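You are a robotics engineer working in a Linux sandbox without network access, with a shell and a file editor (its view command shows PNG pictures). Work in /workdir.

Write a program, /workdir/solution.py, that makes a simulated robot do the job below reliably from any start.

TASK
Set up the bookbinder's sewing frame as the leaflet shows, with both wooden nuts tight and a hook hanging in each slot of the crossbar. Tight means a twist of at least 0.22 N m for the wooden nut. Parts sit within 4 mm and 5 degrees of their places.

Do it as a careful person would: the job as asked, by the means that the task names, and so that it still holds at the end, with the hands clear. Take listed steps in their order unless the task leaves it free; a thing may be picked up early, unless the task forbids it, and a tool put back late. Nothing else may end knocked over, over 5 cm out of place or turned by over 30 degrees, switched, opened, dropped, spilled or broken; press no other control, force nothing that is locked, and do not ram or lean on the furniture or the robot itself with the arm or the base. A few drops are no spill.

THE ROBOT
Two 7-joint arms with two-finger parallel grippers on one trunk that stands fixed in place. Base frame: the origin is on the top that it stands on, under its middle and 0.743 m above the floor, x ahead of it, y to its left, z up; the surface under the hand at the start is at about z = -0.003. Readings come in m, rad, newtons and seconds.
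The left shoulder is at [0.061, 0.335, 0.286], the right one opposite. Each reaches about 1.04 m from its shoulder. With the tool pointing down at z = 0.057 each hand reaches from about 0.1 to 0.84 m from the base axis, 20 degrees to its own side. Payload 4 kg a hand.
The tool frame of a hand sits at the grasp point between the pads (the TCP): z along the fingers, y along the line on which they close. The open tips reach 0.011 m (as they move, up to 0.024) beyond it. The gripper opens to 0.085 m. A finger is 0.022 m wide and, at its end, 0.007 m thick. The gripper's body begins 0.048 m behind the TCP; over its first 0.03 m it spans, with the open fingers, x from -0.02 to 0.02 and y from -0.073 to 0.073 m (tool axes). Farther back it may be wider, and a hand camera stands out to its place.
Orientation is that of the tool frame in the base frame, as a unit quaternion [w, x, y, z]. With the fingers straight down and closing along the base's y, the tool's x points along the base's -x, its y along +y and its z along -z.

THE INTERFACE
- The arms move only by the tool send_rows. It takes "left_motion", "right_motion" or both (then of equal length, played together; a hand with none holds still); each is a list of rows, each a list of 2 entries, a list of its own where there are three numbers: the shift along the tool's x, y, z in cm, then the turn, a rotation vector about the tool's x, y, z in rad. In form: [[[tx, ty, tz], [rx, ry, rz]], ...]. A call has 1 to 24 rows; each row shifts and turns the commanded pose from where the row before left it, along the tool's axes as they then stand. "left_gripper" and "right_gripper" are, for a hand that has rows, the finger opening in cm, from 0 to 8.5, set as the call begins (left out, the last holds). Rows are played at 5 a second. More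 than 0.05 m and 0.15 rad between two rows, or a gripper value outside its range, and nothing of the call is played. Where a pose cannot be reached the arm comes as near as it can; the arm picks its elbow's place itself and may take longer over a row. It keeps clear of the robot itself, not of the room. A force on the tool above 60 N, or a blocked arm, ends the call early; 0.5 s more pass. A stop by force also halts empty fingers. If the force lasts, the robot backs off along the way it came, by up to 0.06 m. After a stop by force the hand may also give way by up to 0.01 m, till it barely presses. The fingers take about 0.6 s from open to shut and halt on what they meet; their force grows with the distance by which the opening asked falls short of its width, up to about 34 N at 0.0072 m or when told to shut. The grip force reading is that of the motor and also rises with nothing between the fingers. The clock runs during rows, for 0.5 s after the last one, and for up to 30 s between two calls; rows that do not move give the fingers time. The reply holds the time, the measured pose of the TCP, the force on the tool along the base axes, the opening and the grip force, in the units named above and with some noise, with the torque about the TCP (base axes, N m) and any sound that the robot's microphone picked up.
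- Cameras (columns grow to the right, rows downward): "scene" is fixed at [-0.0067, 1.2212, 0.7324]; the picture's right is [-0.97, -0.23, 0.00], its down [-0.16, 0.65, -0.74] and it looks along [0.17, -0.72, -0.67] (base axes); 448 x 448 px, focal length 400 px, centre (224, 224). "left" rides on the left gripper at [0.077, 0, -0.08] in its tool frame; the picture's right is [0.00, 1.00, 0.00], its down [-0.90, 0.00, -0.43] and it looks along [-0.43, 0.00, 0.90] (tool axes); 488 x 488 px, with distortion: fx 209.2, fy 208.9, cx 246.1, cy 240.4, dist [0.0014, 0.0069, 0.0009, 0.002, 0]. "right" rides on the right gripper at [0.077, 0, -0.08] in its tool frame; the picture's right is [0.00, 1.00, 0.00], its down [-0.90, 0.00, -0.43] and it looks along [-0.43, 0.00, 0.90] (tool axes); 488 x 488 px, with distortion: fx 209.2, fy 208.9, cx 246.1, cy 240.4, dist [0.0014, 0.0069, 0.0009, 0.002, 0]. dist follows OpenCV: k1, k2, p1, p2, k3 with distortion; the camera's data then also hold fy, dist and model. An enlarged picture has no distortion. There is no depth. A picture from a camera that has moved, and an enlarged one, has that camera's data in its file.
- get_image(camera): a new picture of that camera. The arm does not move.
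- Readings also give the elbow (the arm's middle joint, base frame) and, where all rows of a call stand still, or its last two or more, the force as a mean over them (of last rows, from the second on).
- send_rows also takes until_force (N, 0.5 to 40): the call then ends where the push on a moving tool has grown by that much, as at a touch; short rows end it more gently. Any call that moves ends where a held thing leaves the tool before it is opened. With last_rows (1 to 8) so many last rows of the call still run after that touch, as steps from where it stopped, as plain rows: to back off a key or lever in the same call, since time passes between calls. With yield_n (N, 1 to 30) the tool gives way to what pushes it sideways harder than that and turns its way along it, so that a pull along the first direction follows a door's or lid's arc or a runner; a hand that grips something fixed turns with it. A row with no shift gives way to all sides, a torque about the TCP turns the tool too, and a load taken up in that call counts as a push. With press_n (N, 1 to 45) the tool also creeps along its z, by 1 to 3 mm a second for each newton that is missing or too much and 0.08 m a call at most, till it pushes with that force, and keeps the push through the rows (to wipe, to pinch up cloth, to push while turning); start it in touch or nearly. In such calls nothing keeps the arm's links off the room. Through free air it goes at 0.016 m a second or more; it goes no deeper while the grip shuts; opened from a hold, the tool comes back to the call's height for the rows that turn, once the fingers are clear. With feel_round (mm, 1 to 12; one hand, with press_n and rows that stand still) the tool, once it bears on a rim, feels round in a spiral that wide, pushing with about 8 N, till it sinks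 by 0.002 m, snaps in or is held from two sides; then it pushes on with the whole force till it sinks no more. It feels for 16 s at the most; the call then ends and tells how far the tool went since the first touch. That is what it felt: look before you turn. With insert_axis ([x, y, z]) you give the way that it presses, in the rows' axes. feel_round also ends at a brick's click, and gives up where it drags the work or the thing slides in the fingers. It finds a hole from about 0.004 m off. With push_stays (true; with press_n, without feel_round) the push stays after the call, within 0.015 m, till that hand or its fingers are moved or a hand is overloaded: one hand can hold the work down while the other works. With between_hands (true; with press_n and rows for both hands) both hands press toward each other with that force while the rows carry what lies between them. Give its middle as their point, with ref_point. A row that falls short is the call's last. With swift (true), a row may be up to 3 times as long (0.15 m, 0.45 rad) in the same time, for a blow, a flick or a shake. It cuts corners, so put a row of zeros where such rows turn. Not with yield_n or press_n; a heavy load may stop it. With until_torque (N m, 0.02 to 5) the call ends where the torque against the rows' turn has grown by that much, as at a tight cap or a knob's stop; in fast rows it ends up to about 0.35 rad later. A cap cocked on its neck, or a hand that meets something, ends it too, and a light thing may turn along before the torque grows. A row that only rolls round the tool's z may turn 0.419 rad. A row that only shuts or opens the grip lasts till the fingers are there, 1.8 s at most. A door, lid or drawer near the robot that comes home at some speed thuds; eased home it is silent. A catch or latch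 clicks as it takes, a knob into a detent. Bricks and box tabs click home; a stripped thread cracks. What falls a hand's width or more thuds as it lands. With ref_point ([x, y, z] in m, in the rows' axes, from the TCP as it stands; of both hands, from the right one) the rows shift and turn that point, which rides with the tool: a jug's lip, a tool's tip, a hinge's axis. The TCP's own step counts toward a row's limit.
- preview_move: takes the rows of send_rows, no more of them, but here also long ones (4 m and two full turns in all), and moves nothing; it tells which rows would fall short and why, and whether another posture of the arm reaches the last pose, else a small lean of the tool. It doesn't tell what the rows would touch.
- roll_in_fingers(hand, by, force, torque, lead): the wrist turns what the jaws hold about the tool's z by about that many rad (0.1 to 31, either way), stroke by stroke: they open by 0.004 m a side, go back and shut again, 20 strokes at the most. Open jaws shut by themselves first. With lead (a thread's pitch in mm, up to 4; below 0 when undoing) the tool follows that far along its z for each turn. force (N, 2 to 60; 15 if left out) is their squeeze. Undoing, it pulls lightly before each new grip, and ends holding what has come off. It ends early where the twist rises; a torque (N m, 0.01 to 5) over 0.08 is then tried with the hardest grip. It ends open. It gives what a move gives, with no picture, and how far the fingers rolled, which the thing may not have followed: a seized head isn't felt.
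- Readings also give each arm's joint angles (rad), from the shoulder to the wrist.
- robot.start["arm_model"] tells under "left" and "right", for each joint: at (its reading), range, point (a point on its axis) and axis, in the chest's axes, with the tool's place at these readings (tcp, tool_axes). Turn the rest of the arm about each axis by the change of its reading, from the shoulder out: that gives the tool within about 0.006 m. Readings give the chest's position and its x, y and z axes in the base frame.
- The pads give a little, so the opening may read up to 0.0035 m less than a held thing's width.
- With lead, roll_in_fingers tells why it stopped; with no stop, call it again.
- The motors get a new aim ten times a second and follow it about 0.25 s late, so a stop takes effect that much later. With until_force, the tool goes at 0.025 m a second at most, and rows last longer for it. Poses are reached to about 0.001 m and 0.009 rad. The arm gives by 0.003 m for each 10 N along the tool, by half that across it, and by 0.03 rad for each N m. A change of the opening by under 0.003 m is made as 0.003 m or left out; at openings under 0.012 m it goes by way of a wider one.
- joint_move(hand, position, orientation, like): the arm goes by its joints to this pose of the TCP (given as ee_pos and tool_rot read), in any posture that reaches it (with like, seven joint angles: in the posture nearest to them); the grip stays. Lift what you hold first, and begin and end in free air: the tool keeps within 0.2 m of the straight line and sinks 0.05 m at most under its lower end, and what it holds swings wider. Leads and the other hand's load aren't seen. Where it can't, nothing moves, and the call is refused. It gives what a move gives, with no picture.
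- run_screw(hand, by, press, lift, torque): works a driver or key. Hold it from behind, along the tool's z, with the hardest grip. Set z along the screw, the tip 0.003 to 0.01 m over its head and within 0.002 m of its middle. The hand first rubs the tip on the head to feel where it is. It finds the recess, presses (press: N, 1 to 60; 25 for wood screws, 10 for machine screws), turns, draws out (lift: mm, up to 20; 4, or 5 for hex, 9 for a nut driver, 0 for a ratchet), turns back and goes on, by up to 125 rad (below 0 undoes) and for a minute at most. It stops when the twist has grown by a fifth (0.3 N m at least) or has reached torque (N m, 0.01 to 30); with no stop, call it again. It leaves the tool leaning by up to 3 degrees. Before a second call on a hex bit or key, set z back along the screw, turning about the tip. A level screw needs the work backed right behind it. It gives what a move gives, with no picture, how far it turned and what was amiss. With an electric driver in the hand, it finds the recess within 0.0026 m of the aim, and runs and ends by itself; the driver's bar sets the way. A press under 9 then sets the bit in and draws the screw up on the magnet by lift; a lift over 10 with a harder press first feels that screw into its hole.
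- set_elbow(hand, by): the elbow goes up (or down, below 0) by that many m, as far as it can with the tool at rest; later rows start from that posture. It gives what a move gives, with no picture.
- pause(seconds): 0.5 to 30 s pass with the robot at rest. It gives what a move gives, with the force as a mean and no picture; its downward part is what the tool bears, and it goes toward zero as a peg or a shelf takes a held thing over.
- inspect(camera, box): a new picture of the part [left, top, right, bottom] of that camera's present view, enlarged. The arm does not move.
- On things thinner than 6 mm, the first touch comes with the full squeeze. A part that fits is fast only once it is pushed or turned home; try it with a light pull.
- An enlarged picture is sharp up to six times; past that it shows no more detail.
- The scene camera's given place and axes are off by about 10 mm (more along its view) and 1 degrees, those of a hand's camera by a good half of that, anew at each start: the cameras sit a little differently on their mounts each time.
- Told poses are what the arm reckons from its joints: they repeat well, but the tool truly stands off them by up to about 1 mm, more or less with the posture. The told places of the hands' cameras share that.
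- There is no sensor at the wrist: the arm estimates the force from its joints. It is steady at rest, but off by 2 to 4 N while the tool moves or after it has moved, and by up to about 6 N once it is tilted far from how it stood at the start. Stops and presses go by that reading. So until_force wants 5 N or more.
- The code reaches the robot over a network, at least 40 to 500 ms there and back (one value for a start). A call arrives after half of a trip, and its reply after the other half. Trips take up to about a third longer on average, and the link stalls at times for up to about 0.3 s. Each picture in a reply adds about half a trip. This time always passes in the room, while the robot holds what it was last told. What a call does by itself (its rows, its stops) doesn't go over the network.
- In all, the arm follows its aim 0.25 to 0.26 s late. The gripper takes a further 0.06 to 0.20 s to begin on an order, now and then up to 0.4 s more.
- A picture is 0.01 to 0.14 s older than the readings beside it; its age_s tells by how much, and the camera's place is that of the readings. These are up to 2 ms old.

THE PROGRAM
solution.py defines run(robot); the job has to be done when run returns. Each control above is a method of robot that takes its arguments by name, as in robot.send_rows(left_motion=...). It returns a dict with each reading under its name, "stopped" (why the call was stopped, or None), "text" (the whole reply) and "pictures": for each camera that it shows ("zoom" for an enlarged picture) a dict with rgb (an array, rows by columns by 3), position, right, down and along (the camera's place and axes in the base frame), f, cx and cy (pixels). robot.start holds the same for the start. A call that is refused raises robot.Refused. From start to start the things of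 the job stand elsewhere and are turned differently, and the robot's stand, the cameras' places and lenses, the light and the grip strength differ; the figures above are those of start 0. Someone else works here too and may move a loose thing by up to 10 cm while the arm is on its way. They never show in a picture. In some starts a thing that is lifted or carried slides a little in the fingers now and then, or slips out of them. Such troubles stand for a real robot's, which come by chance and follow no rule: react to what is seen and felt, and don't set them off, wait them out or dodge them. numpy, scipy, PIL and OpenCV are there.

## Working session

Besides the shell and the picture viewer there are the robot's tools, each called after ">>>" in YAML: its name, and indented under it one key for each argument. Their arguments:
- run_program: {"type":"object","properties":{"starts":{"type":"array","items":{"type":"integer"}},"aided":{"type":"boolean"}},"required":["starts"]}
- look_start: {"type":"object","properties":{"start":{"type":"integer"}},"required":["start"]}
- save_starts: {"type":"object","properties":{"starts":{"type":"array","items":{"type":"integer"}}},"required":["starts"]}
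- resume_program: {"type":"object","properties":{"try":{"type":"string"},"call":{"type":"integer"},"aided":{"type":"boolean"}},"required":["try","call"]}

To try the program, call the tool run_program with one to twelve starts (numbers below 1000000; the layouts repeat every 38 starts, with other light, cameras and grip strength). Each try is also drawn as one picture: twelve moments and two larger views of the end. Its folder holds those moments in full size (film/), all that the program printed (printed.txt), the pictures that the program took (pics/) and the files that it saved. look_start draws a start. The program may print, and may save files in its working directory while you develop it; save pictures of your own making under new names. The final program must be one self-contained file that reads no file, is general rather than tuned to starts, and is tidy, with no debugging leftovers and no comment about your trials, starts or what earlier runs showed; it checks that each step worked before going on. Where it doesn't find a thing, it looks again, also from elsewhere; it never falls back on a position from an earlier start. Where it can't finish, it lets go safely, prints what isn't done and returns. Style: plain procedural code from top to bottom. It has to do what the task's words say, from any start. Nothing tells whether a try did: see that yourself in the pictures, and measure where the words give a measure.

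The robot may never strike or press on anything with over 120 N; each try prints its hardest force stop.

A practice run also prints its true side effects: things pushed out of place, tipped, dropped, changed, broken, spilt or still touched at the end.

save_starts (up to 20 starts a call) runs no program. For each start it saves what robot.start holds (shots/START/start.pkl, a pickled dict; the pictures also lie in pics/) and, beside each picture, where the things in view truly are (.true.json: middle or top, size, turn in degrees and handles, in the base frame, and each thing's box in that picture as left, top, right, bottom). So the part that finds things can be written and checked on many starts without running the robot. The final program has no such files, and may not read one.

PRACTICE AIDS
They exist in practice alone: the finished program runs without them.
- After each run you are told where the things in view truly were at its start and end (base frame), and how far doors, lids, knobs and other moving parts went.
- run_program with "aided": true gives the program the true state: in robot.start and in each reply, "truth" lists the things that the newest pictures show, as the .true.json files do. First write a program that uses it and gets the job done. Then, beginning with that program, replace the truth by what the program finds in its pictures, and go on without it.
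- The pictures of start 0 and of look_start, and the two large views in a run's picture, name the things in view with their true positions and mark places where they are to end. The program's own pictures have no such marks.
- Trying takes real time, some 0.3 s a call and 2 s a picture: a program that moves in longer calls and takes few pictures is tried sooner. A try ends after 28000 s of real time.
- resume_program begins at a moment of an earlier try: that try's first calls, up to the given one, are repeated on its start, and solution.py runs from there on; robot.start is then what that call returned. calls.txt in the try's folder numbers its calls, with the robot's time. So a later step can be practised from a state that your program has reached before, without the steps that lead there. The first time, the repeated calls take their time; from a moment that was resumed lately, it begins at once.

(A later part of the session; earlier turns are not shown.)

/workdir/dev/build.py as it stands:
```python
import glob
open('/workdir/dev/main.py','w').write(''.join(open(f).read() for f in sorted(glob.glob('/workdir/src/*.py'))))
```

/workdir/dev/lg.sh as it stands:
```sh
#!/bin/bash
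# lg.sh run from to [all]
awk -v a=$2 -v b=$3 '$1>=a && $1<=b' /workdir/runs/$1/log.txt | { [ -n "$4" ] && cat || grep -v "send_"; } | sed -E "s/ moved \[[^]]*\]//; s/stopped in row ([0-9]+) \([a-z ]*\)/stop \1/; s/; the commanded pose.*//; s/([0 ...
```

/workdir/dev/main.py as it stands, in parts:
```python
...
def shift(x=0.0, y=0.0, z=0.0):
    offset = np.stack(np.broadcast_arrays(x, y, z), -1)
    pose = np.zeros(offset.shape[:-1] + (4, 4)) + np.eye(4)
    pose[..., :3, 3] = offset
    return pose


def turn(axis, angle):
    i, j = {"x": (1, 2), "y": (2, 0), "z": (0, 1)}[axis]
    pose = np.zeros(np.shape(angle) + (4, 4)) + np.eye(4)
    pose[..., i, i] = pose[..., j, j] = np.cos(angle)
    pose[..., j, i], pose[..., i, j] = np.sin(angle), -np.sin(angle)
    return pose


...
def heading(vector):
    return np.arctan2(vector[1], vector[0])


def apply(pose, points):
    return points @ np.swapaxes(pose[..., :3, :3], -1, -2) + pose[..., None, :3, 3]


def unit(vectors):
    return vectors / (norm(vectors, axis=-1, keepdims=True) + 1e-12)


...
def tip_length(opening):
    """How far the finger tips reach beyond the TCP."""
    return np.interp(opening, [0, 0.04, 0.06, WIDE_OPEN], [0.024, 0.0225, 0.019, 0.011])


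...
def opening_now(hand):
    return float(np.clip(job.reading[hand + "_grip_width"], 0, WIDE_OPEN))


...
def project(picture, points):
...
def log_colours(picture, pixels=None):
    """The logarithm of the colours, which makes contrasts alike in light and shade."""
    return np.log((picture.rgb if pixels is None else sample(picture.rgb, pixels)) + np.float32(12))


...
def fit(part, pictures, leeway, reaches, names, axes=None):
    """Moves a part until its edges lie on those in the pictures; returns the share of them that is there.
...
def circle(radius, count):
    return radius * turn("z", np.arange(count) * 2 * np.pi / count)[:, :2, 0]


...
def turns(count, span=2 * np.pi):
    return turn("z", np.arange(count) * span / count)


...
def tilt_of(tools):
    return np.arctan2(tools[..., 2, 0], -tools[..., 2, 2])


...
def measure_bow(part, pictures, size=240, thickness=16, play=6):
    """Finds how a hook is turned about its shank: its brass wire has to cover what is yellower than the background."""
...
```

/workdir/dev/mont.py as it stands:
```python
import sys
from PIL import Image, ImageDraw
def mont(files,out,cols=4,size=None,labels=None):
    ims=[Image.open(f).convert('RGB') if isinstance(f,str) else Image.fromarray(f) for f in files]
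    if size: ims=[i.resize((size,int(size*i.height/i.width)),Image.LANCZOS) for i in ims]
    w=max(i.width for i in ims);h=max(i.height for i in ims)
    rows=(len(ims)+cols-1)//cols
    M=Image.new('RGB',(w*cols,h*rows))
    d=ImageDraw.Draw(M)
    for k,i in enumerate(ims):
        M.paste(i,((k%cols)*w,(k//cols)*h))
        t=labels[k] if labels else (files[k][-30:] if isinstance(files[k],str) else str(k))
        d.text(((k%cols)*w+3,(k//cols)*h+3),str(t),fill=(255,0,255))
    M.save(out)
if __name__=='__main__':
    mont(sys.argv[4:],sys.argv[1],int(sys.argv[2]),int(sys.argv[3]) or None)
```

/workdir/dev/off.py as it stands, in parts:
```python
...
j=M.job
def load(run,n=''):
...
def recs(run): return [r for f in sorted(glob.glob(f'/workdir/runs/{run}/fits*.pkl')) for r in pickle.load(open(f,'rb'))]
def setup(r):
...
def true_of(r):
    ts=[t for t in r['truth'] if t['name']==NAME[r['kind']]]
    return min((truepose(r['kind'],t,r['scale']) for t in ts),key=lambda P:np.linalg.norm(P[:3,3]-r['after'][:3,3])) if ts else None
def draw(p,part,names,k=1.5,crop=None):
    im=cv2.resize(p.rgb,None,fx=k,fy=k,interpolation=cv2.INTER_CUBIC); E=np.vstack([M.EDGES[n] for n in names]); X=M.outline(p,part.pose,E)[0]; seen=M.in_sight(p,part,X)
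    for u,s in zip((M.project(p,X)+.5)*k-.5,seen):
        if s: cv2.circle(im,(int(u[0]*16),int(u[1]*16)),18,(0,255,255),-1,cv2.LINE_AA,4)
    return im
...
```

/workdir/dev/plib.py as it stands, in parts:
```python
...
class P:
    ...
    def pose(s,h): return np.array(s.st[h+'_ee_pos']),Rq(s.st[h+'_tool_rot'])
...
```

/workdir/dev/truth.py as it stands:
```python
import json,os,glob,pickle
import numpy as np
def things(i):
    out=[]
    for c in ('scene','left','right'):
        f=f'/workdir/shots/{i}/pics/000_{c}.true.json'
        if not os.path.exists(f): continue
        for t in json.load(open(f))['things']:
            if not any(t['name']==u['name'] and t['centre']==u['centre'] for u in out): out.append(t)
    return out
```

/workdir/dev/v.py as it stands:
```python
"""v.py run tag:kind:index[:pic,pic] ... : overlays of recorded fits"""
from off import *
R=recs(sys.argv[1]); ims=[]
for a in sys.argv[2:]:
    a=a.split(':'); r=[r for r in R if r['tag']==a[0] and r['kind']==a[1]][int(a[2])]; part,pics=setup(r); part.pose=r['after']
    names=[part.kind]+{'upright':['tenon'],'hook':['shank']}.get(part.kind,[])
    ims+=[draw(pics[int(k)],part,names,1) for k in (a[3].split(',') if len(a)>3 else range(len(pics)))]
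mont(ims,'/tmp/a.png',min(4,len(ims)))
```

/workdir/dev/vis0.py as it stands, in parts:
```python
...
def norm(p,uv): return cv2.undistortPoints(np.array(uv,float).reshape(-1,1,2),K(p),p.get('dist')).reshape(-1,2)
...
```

```bash
cd /workdir/dev; cat > s1.py <<'E'
from off import *
from numpy.linalg import inv
S=[]
for run in sorted(glob.glob('/workdir/runs/030_*')):
    run=run.split('/')[-1]
    for r in recs(run):
        if r['tag']=='side': r['run']=run; S.append(r)
pickle.dump(S,open('/workdir/runs/sides.pkl','wb'))
ims=[]
for n,r in enumerate(S):
    part,pics=setup(r); T=true_of(r); 
    az=[np.degrees(M.heading((inv(T)@p.pose)[:3,3])) for p in pics]; el=[(inv(T)@p.pose)[2,3] for p in pics]
    print(n,r['run'],np.round(az),np.round(el,3),'err %.1f'%np.degrees(M.heading((inv(T)@r['after'])[:3,0])),[round(p.focal[0]) for p in pics],'tilt',np.round((inv(T)@r['after'])[:3,2],3))
    if n in(0,2,5):
        P=r['after'].copy(); P[:3,:3]=T[:3,:3]
        for p in pics[1::2]:
            k=2;im=cv2.resize(p.rgb,None,fx=k,fy=k,interpolation=cv2.INTER_CUBIC)
            for u in (M.project(p,M.apply(P,M.WIRE*j.scale))+.5)*k-.5: cv2.circle(im,(int(u[0]*16),int(u[1]*16)),28,(0,255,255),-1,cv2.LINE_AA,4)
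            c=(M.project(p,M.apply(P,np.array([[0,0,-.04]])))[0]*k).astype(int); im=cv2.getRectSubPix(im,(400,400),(float(c[0]),float(c[1]))); ims.append(im)
mont(ims,'/tmp/a.png',3)
E
python s1.py
```

```text
0 030_start0 [-65. -65. -45. -45.] [0.032 0.032 0.031 0.031] err -2.9 [209, 998, 209, 991] tilt [0. 0. 1.]
1 030_start0 [113. 113. 132. 132.] [0.032 0.032 0.032 0.032] err -3.8 [209, 998, 209, 1001] tilt [0. 0. 1.]
2 030_start0 [-120. -120. -139. -139.] [0.032 0.032 0.032 0.032] err 3.2 [209, 1001, 209, 1001] tilt [0. 0. 1.]
3 030_start0 [-62. -62. -43. -43.] [0.031 0.031 0.031 0.031] err -3.8 [209, 1008, 209, 1001] tilt [0. 0. 1.]
4 030_start0 [-68. -68. -49. -49.] [0.032 0.032 0.032 0.032] err -4.7 [209, 998, 209, 1001] tilt [0. 0. 1.]
5 030_start1 [-68. -68. -47. -47.] [0.028 0.028 0.028 0.028] err -2.8 [209, 886, 209, 887] tilt [0. 0. 1.]
6 030_start2 [119. 119. 137. 137.] [0.034 0.034 0.033 0.033] err -3.6 [209, 952, 209, 953] tilt [0. 0. 1.]
7 030_start2 [-69. -69. -48. -48.] [0.03 0.03 0.03 0.03] err -3.8 [209, 894, 209, 895] tilt [0. 0. 1.]
8 030_start2 [116. 116. 136. 136.] [0.03 0.03 0.03 0.03] err -2.7 [209, 894, 209, 895] tilt [0. 0. 1.]
9 030_start2 [113. 113. 133. 133.] [0.03 0.03 0.03 0.03] err -2.8 [209, 894, 209, 895] tilt [0. 0. 1.]
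10 030_start3 [115. 115. 134. 134.] [0.028 0.028 0.028 0.028] err -3.1 [209, 952, 209, 954] tilt [0. 0. 1.]
11 030_start3 [-66. -66. -47. -47.] [0.032 0.032 0.032 0.032] err -4.2 [209, 1008, 209, 1010] tilt [0. 0. 1.]
12 030_start5 [-125. -125. -144. -144.] [0.046 0.046 0.047 0.047] err 2.7 [209, 884, 209, 881] tilt [0. 0. 1.]
13 030_start5 [-117. -117. -136. -136.] [0.042 0.042 0.042 0.042] err 2.7 [209, 1015, 209, 1020] tilt [0. 0. 1.]
14 030_start5 [64. 64. 45. 45.] [0.046 0.046 0.047 0.047] err 4.7 [209, 884, 209, 881] tilt [0. 0. 1.]
```

View /tmp/a.png

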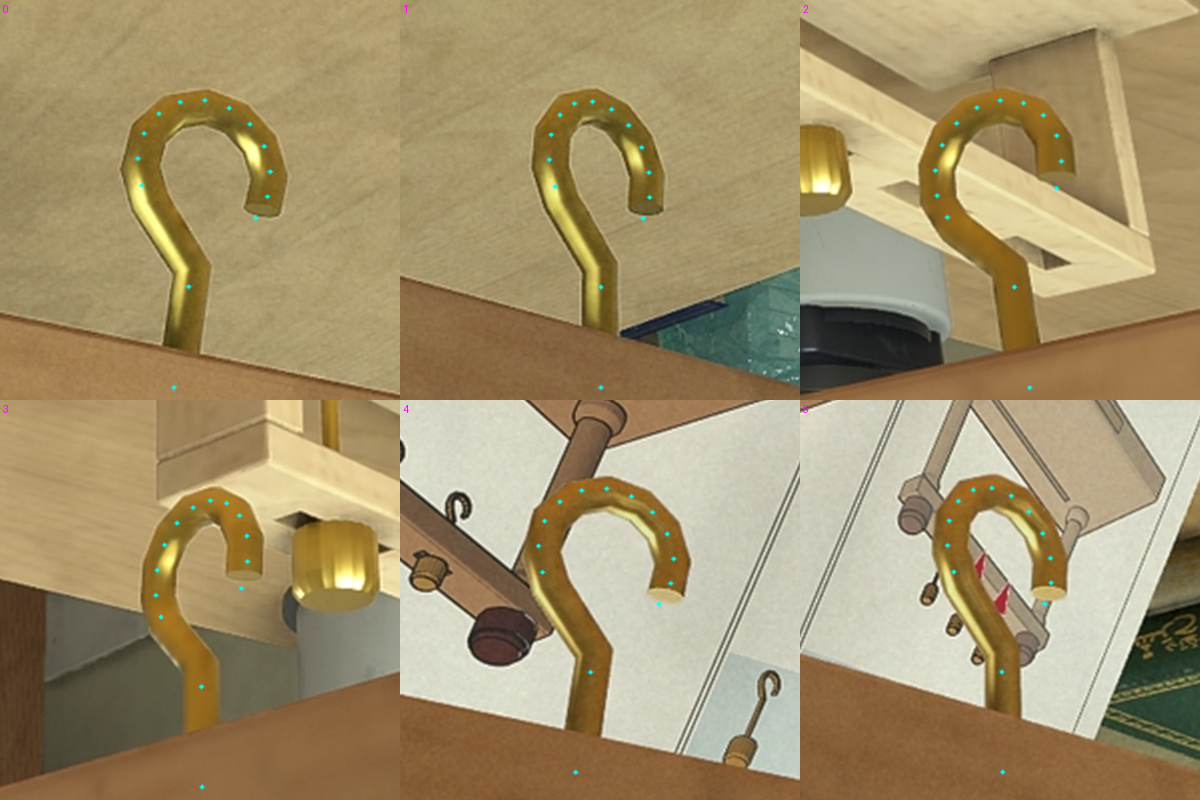

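```bash
cd /workdir/dev; cat > s2.py <<'E'
from off import *
from numpy.linalg import inv, norm
from scipy.optimize import minimize
S=pickle.load(open('/workdir/runs/sides.pkl','rb'))
size,thickness,play=240,16,6
D=[]
for r in S:
    part,pics=setup(r); T=true_of(r); P=r['after'].copy(); P[:3,:3]=T[:3,:3]
    pixel=M.WIRE_THICKNESS*j.scale/thickness; middle=M.apply(P@M.turns(8),M.WIRE*j.scale).mean((0,1)); span=(np.arange(size)-size/2)*pixel
    for p in pics[1::2]:
        eye=p.pose[:3,3]; sight=middle-eye; across=M.unit(np.cross(P[:3,2],sight)); axes=np.stack([across,np.cross(M.unit(sight),across)])
        px=M.project(p,middle+span[:,None]*axes[0]+span[:,None,None]*axes[1]); patch=np.uint8(np.clip(80*(M.log_colours(p,px)-2.45),0,255))
        y=(np.float32(patch)-cv2.medianBlur(patch,5*thickness+1))@[.5,.5,-1]
        D.append((P,j.scale,eye,sight,axes,pixel,np.float32(np.clip(y/10-1,-1,1)),patch))
def wire(q): R,cz,a0,a1,kz,cx=q; return np.vstack([[0,0,-.02],[0,0,kz/1e3],R/1e3*M.turn('y',np.linspace(a0,a1,12))[:,:3,0]+[cx/1e3,0,cz/1e3]])
def mask(d,W):
    P,s,eye,sight,axes,pixel,c,_=d; w=M.apply(P,W*s); o=((w-eye)@axes.T)*(sight@sight)/((w-eye)@sight)[...,None]/pixel+size/2-play
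    return cv2.polylines(np.zeros((size-2*play,)*2,np.uint8),[np.int32(16*o)],False,255,thickness-1,cv2.LINE_AA,4)
def sc(q): W=wire(q); return -np.mean([cv2.matchTemplate(d[6],np.float32(mask(d,W)),cv2.TM_CCORR).max() for d in D])/255
q0=np.array([7.7,-44.1,-.5,3.7,-30.8,0]); print(sc(q0))
r=minimize(sc,q0,method='Nelder-Mead',options=dict(initial_simplex=np.vstack([q0,q0+np.diag([.3,.3,.1,-.3,-1,.3])]),maxfev=500,xatol=.01)); print(r.x,r.fun)
mont([np.dstack([np.uint8(127+127*d[6])]*2+[np.pad(mask(d,wire(r.x)),play)]) for d in D],'/tmp/a.png',6)
E
python s2.py
```

```text
-2484.1877
[  7.4467 -42.9006  -0.8456   3.3752 -32.1433  -0.0489] -3001.41064453125
```

View /tmp/a.png

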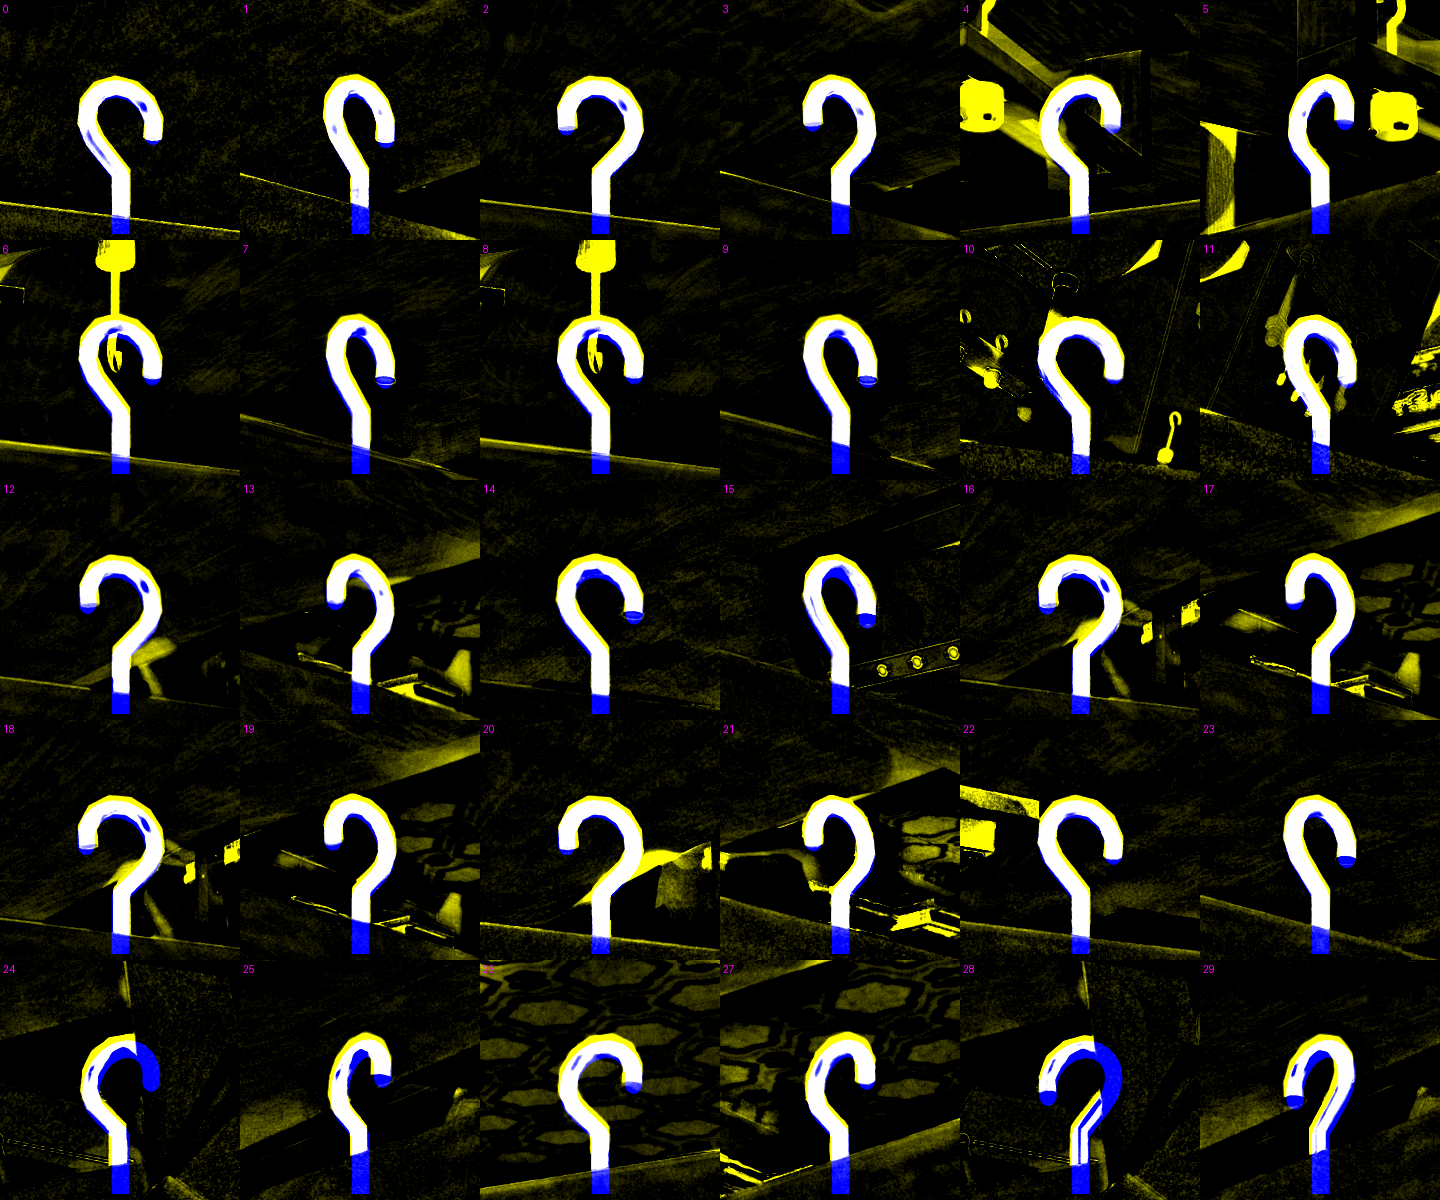

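```bash
cd /workdir/dev; cat bow3.py | head -30; cat bow2.py | head -30; cat > s3.py <<'E'
from off import *
from numpy.linalg import inv, norm
S=pickle.load(open('/workdir/runs/sides.pkl','rb'))
def wire(q): R,cz,a0,a1,kz=q; return np.vstack([[0,0,-.02],[0,0,kz/1e3],R/1e3*M.turn('y',np.linspace(a0,a1,12))[:,:3,0]+[0,0,cz/1e3]])
for q in [(7.45,-43.4,-.85,3.38,-32.6),(7.5,-43.4,-.85,3.38,-32.6)]:
    M.WIRE=wire(q); out=[]
    for r in S:
        part,pics=setup(r); T=true_of(r); part.pose=r['after']; M.measure_bow(part,pics); out.append(np.degrees(M.heading((inv(T)@part.pose)[:3,0])))
    print(q,np.round(out,1))
E
python s3.py
```

```text
import pickle,numpy as np,cv2,sys
from numpy.linalg import norm
from scipy.ndimage import gaussian_filter1d
from mont import mont
D=pickle.load(open('/workdir/runs/bows.pkl','rb'))
size,thickness,play=240,16,6
def masks(o): return [np.float32(cv2.polylines(np.zeros((size-2*play,)*2,np.uint8),[np.int32(16*p)],False,255,thickness-1,cv2.LINE_AA,4))/255 for p in o[::3]]
def con(patch): return norm(cv2.absdiff(patch,cv2.medianBlur(patch,5*thickness+1)),axis=-1)
def score(c,ms): return np.array([cv2.matchTemplate(np.float32(c),m,cv2.TM_CCORR).max() for m in ms])/thickness**2
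def rep(s,k):
    s=gaussian_filter1d(s,.7,mode='wrap'); d=np.abs((np.arange(120)*3-k+180)%360-180); return s[d<25].max()-s[d>=25].max(), d[np.where(d<25,s,-1e9).argmax()]
rows=[];ims=[]
for n,d in enumerate(D):
    P=d['P']; main=[P[0],P[len(P)//2]]; ms=masks(main[0][2])
    cs=[np.clip(con(p)/16-1,-1,1)*v for p,v,o in main]
    diff=norm(np.float32(cv2.GaussianBlur(main[0][0],(0,0),2))-cv2.GaussianBlur(main[1][0],(0,0),2),axis=-1)
    r=[rep((score(cs[0],ms)+score(cs[1],ms))/2,d['true']),rep(score(np.minimum(*cs),ms),d['true']),rep(score(np.maximum(*cs)-np.clip(diff/12-.5,0,2),ms),d['true']),rep(score(np.mean(cs,0)+.3-np.clip(diff/16-.5,0,1),ms),d['true'])]
    rows.append(r)
    if min(x[0] for x in r)<.3:
        print(n,d['run'],'tilt %.0f grip %.0f'%(d['tilt'],d['grip']),' '.join('%5.2f/%d'%x for x in r))
        if n<57 and len(ims)<24: ims+=[main[0][0],main[1][0],np.dstack([np.uint8(np.clip(diff*6,0,255))]*3)]
rows=np.array(rows); print(np.percentile(rows[:57,:,0],[0,5,25,50],axis=0).round(2),np.percentile(rows[:57,:,1],[50,90,100],axis=0))
mont(ims,'/tmp/a.png',6)
from off import *
from numpy.linalg import norm,inv
from scipy.ndimage import gaussian_filter1d
R=pickle.load(open('/workdir/runs/held2.pkl','rb'))
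R0=pickle.load(open('/workdir/runs/heldhooks.pkl','rb')); print(type(R0),len(R0),type(R0[0]),R0[0].keys() if isinstance(R0[0],dict) else len(R0[0]))
size,thickness,play=240,16,6
def patches(part,pictures):
    poses,pixel=part.pose@M.turns(360),M.WIRE_THICKNESS*j.scale/thickness
    wires=M.apply(poses,M.WIRE*j.scale); middle,span=wires.mean((0,1)),(np.arange(size)-size/2)*pixel; out=[]
    for picture in pictures:
        eye=picture.pose[:3,3]; sight=middle-eye; across=M.unit(np.cross(part.pose[:3,2],sight)); axes=np.stack([across,np.cross(M.unit(sight),across)])
        pixels=M.project(picture,middle+span[:,None]*axes[0]+span[:,None,None]*axes[1])
        patch=np.uint8(np.clip(80*(M.log_colours(picture,pixels)-2.45),0,255))
        outlines=((wires-eye)@axes.T)*(sight@sight)/((wires-eye)@sight)[...,None]/pixel+size/2-play
        out.append((patch,M.sample(picture.past_palm,pixels),outlines))
    return out
D=[]
for r in R+[x if isinstance(x,dict) else x[-1] for x in R0]:
    part,pics=setup(r); part.pose=r['after']; t=true_of(r)
    if t is None or norm((t-part.pose)[:3,3])>.008: continue
    k=M.nearest(part.pose@M.turns(360),t); tool=pics[-1].tool
    D.append(dict(run=r.get('run',''),true=k,P=patches(part,[p for p in pics if p.focal[0]>1.4*pics[0].focal[0]]),f=[round(p.focal[0]) for p in pics],tilt=np.degrees(M.tilt_of(tool)),grip=np.degrees(M.heading((inv(t)@tool)[:3,0]))))
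pickle.dump(D,open('/workdir/runs/bows.pkl','wb')); print(len(D),D[0]['f'],D[-1]['f'])
(7.45, -43.4, -0.85, 3.38, -32.6) [ 0.1  0.2  0.2  0.2 -0.7  0.2 -0.6  0.2  0.3  0.2 -0.1 -0.2  0.7 -0.3 -0.3]
(7.5, -43.4, -0.85, 3.38, -32.6) [ 0.1 -0.8  1.2 -0.8 -0.7  0.2 -0.6  0.2 -0.7  0.2 -1.1 -1.2  0.7  0.7  0.7]
```

```bash
cd /workdir/dev; cat > s4.py <<'E'
from off import *
from numpy.linalg import inv, norm
R=pickle.load(open('/workdir/runs/held2.pkl','rb'))
for run in sorted(glob.glob('/workdir/runs/030_*')):
    R+=[dict(r,run=run[-10:]) for r in recs(run.split('/')[-1]) if r['tag']=='held' and r['kind']=='hook']
def wire(q): R,cz,a0,a1,kz=q; return np.vstack([[0,0,-.02],[0,0,kz/1e3],R/1e3*M.turn('y',np.linspace(a0,a1,12))[:,:3,0]+[0,0,cz/1e3]])
for W in [M.WIRE,wire((7.45,-43.4,-.85,3.38,-32.6))]:
    M.WIRE=W; out=[]
    for r in R:
        part,pics=setup(r); T=true_of(r); part.pose=r['after']
        if T is None or norm((T-part.pose)[:3,3])>.008: continue
        M.measure_bow(part,pics); out.append(np.degrees(M.heading((inv(T)@part.pose)[:3,0])))
    print(np.round(out,0).astype(int),np.abs(out).mean())
E
python s4.py; ./lg.sh 030_start13 1180 1480
```

```text
[  1   0   1   1  -1  -1   0   0   1   0   1   0   0   2  -2  -1   0   1   0   1   0  -1   0  -1   0  -3   0   0  -1   1   1   1   0   2   1   0  -2   0  -4   0  -1   0   0   0   0   0   1   0   2
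   0   2   0   2  -1  -1  -1   0  -1   0   4   0   0  -1   1  -2 174  -7  -1  -1   1   0  -4   2   1   9   2   1  -1   0   1   0   3   0  -3] 3.192591985704194
[ 2  1  0  0  0  0  2  2  2  1  2  1  0  0 -3 -2  0  0 -1  0  0  0  0 -1  1 -2  1  1  1  0  0  0 -1  1 -1  2 -2  1 -4  2 -2  1  1  2  1 -1 -1 -1  1 -1  1 -1  1 -1  0  0  1 -4 -1 -1 -2  0 -1  2  5 -5
 -7  0 -2  0  0 -4  0  0  0  1 -1 -1  1  0 -1  1 -1 -6] 1.2508049053125803
1192.4 < let_nut_go 0.06
1212.7 < let_nut_go -0.11
1229.0 < let_nut_go 0.03
1237.1 < let_nut_go 0.57
1249.9 rest nut sup 0.57 at [ 180. -197. 206.] err [-0. -0.2 -2.3] yaw -0.2 tilt 0.0/0
1249.9 > pick_up hook hook
1274.3 rest hook sup 0.79 at [ 302. -451. 52.] err [-0.3 -0.4 1.6] yaw -0.1 tilt 0.0/0
1281.6 rest hook sup 0.86 at [ 302. -451. 52.] err [-0.3 -0.1 1.6] yaw -0.5 tilt 0.0/0
1286.3 < pick_up right tilt -0
1286.3 > put_down right hook
1299.3 held hook sup 0.81 at [ 253. -195. 277.] err [ 0.9 -0.7 0.8] yaw 173.9 tilt 1.9/0
1299.3 base crossbar sup 0.79 at [ 314. -195. 187.] err [ 0.8 -0.1 0.6] yaw 0.1 tilt 0.0/0
1313.5 < lower short -0.2
1324.7 base crossbar sup 0.82 at [ 313. -195. 186.] err [ 0.3 -0.4 0.5] yaw 0.2 tilt 0.0/0
1324.7 rest hook sup 0.89 at [ 251. -198. 176.] err [-0.2 -0.5 0.5] yaw 174.2 tilt 0.0/0
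1324.7 > set_true hook
1324.7 > pick_up hook hook
1334.6 rest hook sup 0.82 at [ 285. -400. 51.] err [-0.9 -0.2 1.4] yaw 0.0 tilt 0.0/0
1341.9 rest hook sup 0.87 at [ 285. -400. 51.] err [-0.9 0.1 1.4] yaw -0.4 tilt 0.0/0
1346.7 < pick_up right tilt -0
1346.7 > put_down right hook
1355.2 held hook sup 0.88 at [ 377. -195. 278.] err [ 0.6 -0.6 0.6] yaw -6.9 tilt 2.3/0
1355.2 base crossbar sup 0.72 at [ 312. -195. 186.] err [-1.3 -0.2 1.3] yaw 0.1 tilt 0.0/0
1373.9 held hook sup 0.85 at [ 375. -195. 278.] err [-0.5 0. -0.3] yaw -0.8 tilt 2.8/2
1373.9 base crossbar sup 0.81 at [ 313. -195. 187.] err [0. 0.3 1.6] yaw 0.1 tilt 0.0/0
1388.4 < lower short -1.3
1399.9 base crossbar sup 0.81 at [ 313. -195. 186.] err [ 0. -0.7 1.4] yaw 0.1 tilt 0.0/0
1399.9 rest hook sup 0.82 at [ 376. -194. 177.] err [-0.1 -0.4 1.3] yaw 0.1 tilt 0.0/0
1399.9 > set_true hook
1399.9 > pick_up hook hook
1427.2 rest hook sup 0.80 at [ 269. -349. 49.] err [ 0.4 0.2 -0.7] yaw -0.1 tilt 0.0/0
1434.5 rest hook sup 0.91 at [ 269. -349. 49.] err [ 0.1 0.2 -0.7] yaw -0.1 tilt 0.0/0
1439.2 < pick_up left tilt 9
1439.2 > put_down left hook
1450.6 held hook sup 0.89 at [ 313. -195. 275.] err [ 0.1 0.3 -1.8] yaw -1.0 tilt 0.9/0
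1450.6 base crossbar sup 0.83 at [ 313. -195. 183.] err [ 0.3 -0.9 -1.7] yaw 0.2 tilt 0.0/0
1465.8 TEST DROP hook [ 272.8 -137.9 294.9]
1468.7 !! put_down the hook slipped out of the fingers state 3
1473.0 > seek hook
1473.0 > survey 
```

```bash
cd /workdir/dev; grep -E "(rest|held) nut" ../runs/030_start13/log.txt | sed -E "s/ moved \[[^]]*\]//" | cut -c1-150; python v.py 030_start13 held:nut:1:1,4 rest:nut:-1:1,3 held:hook:0:1,4 held:hook:1:1,4
```

```text
 606.7 rest nut sup 0.74 at [103. 133.   8.] err [0.8 0.3 0.9] yaw -0.0 tilt 0.0/0
 614.1 rest nut sup 0.79 at [102. 133.   8.] err [0.3 0.1 0.9] yaw -0.0 tilt 0.0/0
 627.2 held nut sup 0.75 at [ 445. -191.  274.] err [-0.6 -0.1  0.7] yaw -0.1 tilt 0.2/0
 648.4 rest nut sup 0.70 at [ 445. -192.  218.] err [-0.   0.1  0.5] yaw 0.1 tilt 0.0/0
 664.1 rest nut sup 0.76 at [ 445. -192.  218.] err [ 0.  -0.4  0.2] yaw 0.1 tilt 0.0/0
 867.6 rest nut sup 0.73 at [ 445. -192.  208.] err [-0.1 -0.3  0.1] yaw 0.1 tilt 0.0/0
 886.8 rest nut sup 0.77 at [337. 430.   6.] err [ 0.3  0.1 -1.5] yaw 0.0 tilt 0.0/0
 894.3 rest nut sup 0.84 at [337. 430.   6.] err [ 0.1  0.2 -1.5] yaw 0.0 tilt 0.0/0
 913.1 held nut sup 0.46 at [ 180. -197.  265.] err [-3.6 -3.2 -8.4] yaw 0.0 tilt 2.5/1
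 924.9 held nut sup 0.46 at [ 180. -197.  266.] err [-3.8 -2.6 -8. ] yaw 0.0 tilt 2.1/1
 936.6 held nut sup 0.45 at [ 180. -197.  263.] err [ -2.6  -2.8 -10.2] yaw 0.0 tilt 8.7/1
 961.4 held nut sup 0.46 at [180. 830.  64.] err [-3.1  0.4 -4.4] yaw 0.1 tilt 4.9/1
 981.3 rest nut sup 0.79 at [184. 830.  11.] err [-0.2 -0.1 -1.9] yaw -0.1 tilt 0.0/0
 989.7 rest nut sup 0.78 at [184. 830.  11.] err [ 0.1 -0.1 -1.9] yaw -0.1 tilt 0.0/0
 997.0 rest nut sup 0.75 at [184. 829.  11.] err [-0.2 -0.5 -1.9] yaw -0.1 tilt 0.0/0
1019.8 held nut sup 0.67 at [ 180. -196.  274.] err [ 0.1 -0.3 -1.1] yaw -0.1 tilt 1.2/0
1040.2 rest nut sup 0.58 at [ 182. -196.  217.] err [-0.1  0.1 -1.5] yaw -0.4 tilt 0.0/1
1050.8 rest nut sup 0.65 at [ 182. -196.  216.] err [-0.1 -0.1 -1.5] yaw -0.4 tilt 0.0/1
1249.9 rest nut sup 0.57 at [ 180. -197.  206.] err [-0.  -0.2 -2.3] yaw -0.2 tilt 0.0/0
```

View /tmp/a.png

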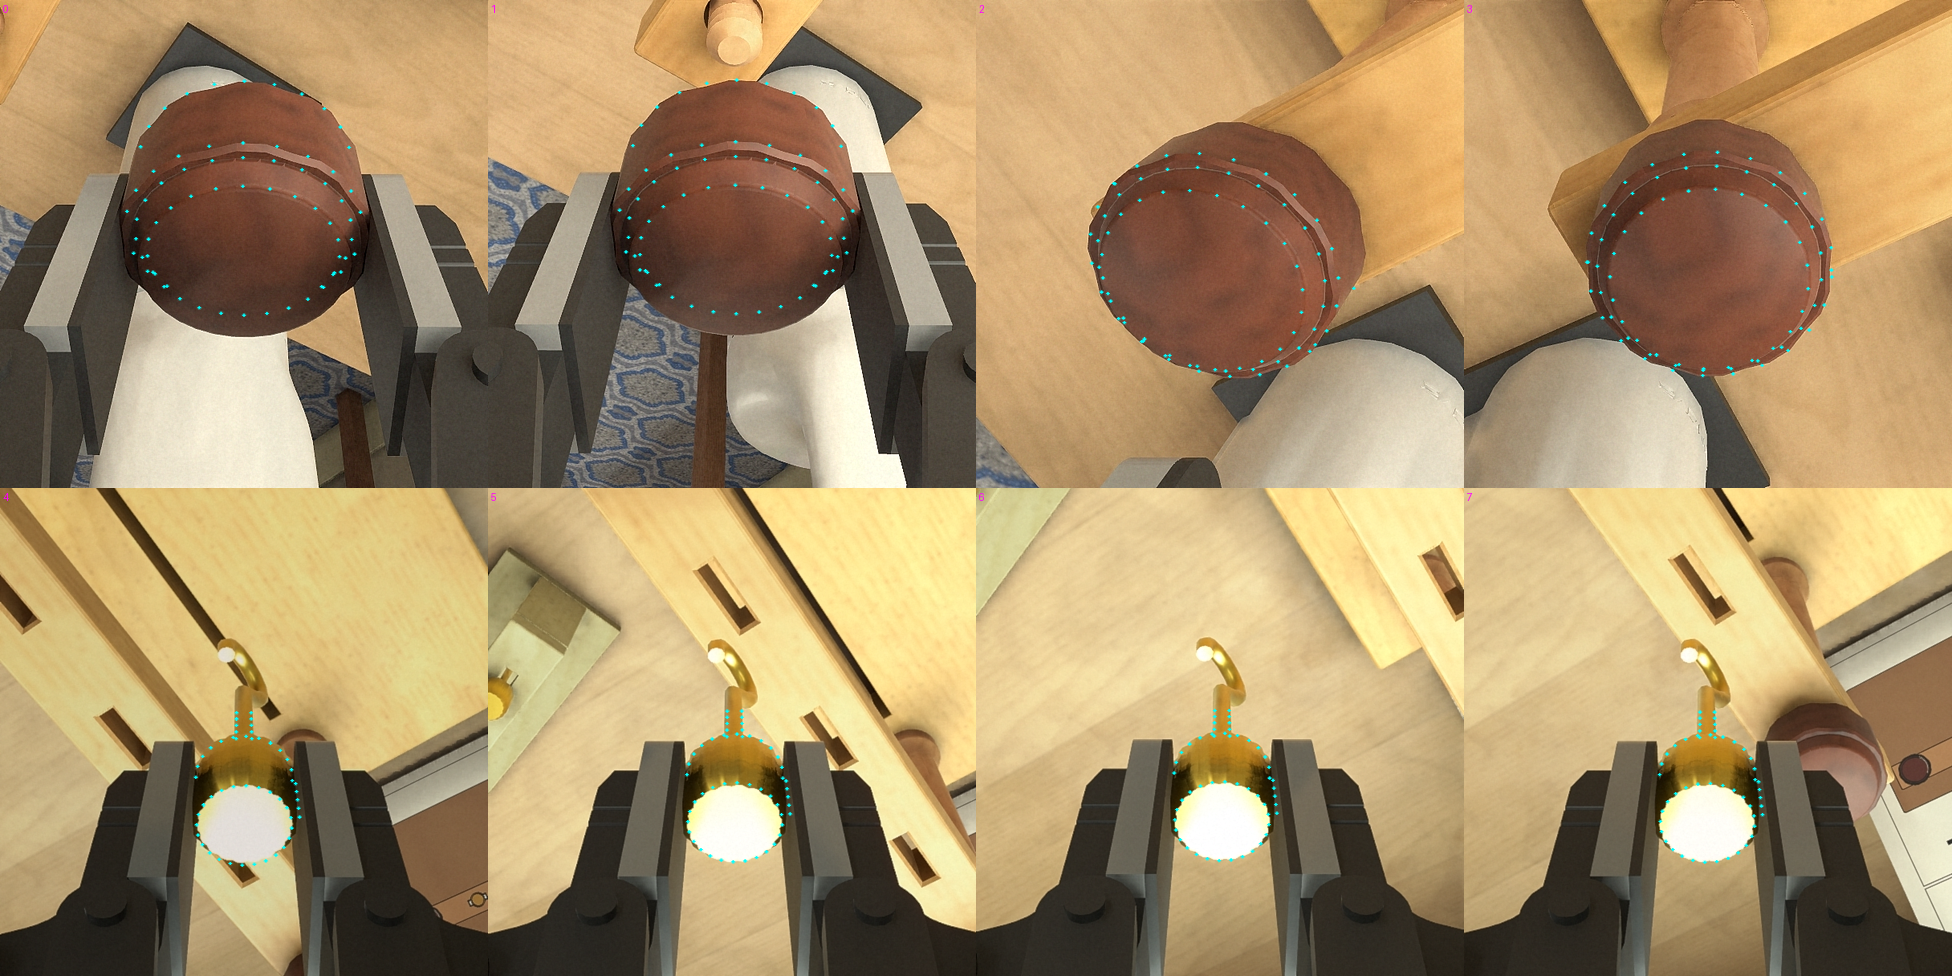

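```bash
cd /workdir/dev; grep -E "stock" ../runs/030_start13/log.txt | cut -c1-200; cat > s5.py <<'E'
from off import *
from numpy.linalg import inv, norm
r=[r for r in recs('030_start13') if r['tag']=='held' and r['kind']=='nut'][1]
print([ (t['name'],t['size']) for t in r['truth']], r['scale'], r['mount']['left'][:3,3]*1000)
part,pics=setup(r); T=true_of(r); tool=pics[-1].tool; hand='left'
pads = tool @ M.shift(z=M.tip_length(M.opening_now(hand)) - M.PAD) @ M.turn("y", -M.tilt_of(tool))
leeway = [0.0005, 0.0005, 0.004, 0.004, 0.03, 0.004, 0, 0]
ims=[]
part.pose=r['before']; ims.append(draw(pics[1],part,['nut'],1.3)); print('before',(r['before']-T)[:3,3]*1000)
for d in (0,.008):
  for t in (0,-.08,.08):
    part.pose=M.shift(z=-d)@pads@M.turn('y',t)@inv(pads)@r['before']
    s=M.fit(part,pics,leeway,M.CLOSE_REACHES,['nut'],pads); print(d,t,s,(part.pose-T)[:3,3]*1000)
    if t==0: ims.append(draw(pics[1],part,['nut'],1.3))
for reaches in [(.004,.002,.001),(.002,.001)]:
    part.pose=r['before']; s=M.fit(part,pics,leeway,reaches,['nut'],pads); print(reaches,s,(part.pose-T)[:3,3]*1000)
mont(ims,'/tmp/a.png',3)
E
python s5.py
```

```text
 291.6 stock scale 0.9826 table -4.0 bed at [ 312. -147.   13.] err [ 0.1 -0.6  0.7] yaw 0.3 tilt 0.0/0
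[('sewing frame bed', [0.334, 0.187, 0.033]), ('frame upright', [0.033, 0.033, 0.208]), ('frame upright', [0.033, 0.033, 0.208]), ('crossbar', [0.314, 0.033, 0.02]), ('tape hook', [0.02, 0.019, 0.068]), ('tape hook', [0.02, 0.019, 0.068]), ('tape hook', [0.02, 0.019, 0.068]), ('wooden nut', [0.039, 0.039, 0.025]), ('wooden nut', [0.039, 0.039, 0.025]), ('hook stand', [0.187, 0.079, 0.075]), ('sewing frame bed', [0.334, 0.187, 0.033]), ('frame upright', [0.033, 0.033, 0.208]), ('frame upright', [0.033, 0.033, 0.208]), ('crossbar', [0.314, 0.033, 0.02]), ('tape hook', [0.02, 0.019, 0.068]), ('tape hook', [0.02, 0.019, 0.068]), ('tape hook', [0.02, 0.019, 0.068]), ('wooden nut', [0.039, 0.039, 0.025]), ('wooden nut', [0.039, 0.039, 0.025]), ('hook stand', [0.187, 0.079, 0.075]), ('sewing frame bed', [0.334, 0.187, 0.033]), ('frame upright', [0.033, 0.033, 0.208]), ('frame upright', [0.033, 0.033, 0.208]), ('crossbar', [0.314, 0.033, 0.02]), ('tape hook', [0.02, 0.019, 0.068]), ('tape hook', [0.02, 0.019, 0.068]), ('tape hook', [0.02, 0.019, 0.068]), ('wooden nut', [0.039, 0.039, 0.025]), ('wooden nut', [0.039, 0.039, 0.025]), ('hook stand', [0.187, 0.079, 0.075])] 0.9826034420324061 [ 0.6315  5.0193 10.78  ]
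before [-3.3882 -3.2738  0.1729]
0 0 0.4440993788819876 [-2.8315 -2.7757 -6.8932]
0 -0.08 0.43125 [-4.1509 -3.4478 -4.4366]
0 0.08 0.43788819875776397 [-3.0121 -2.8426 -7.8138]
0.008 0 0.45652173913043476 [-2.9257 -2.8374 -7.108 ]
0.008 -0.08 0.41304347826086957 [-4.1496 -3.4973 -4.4714]
0.008 0.08 0.45962732919254656 [-3.1679 -2.9573 -8.3997]
(0.004, 0.002, 0.001) 0.42857142857142855 [-2.7491 -2.7435 -6.7666]
(0.002, 0.001) 0.40752351097178685 [-2.5111 -2.8712 -5.9487]
```

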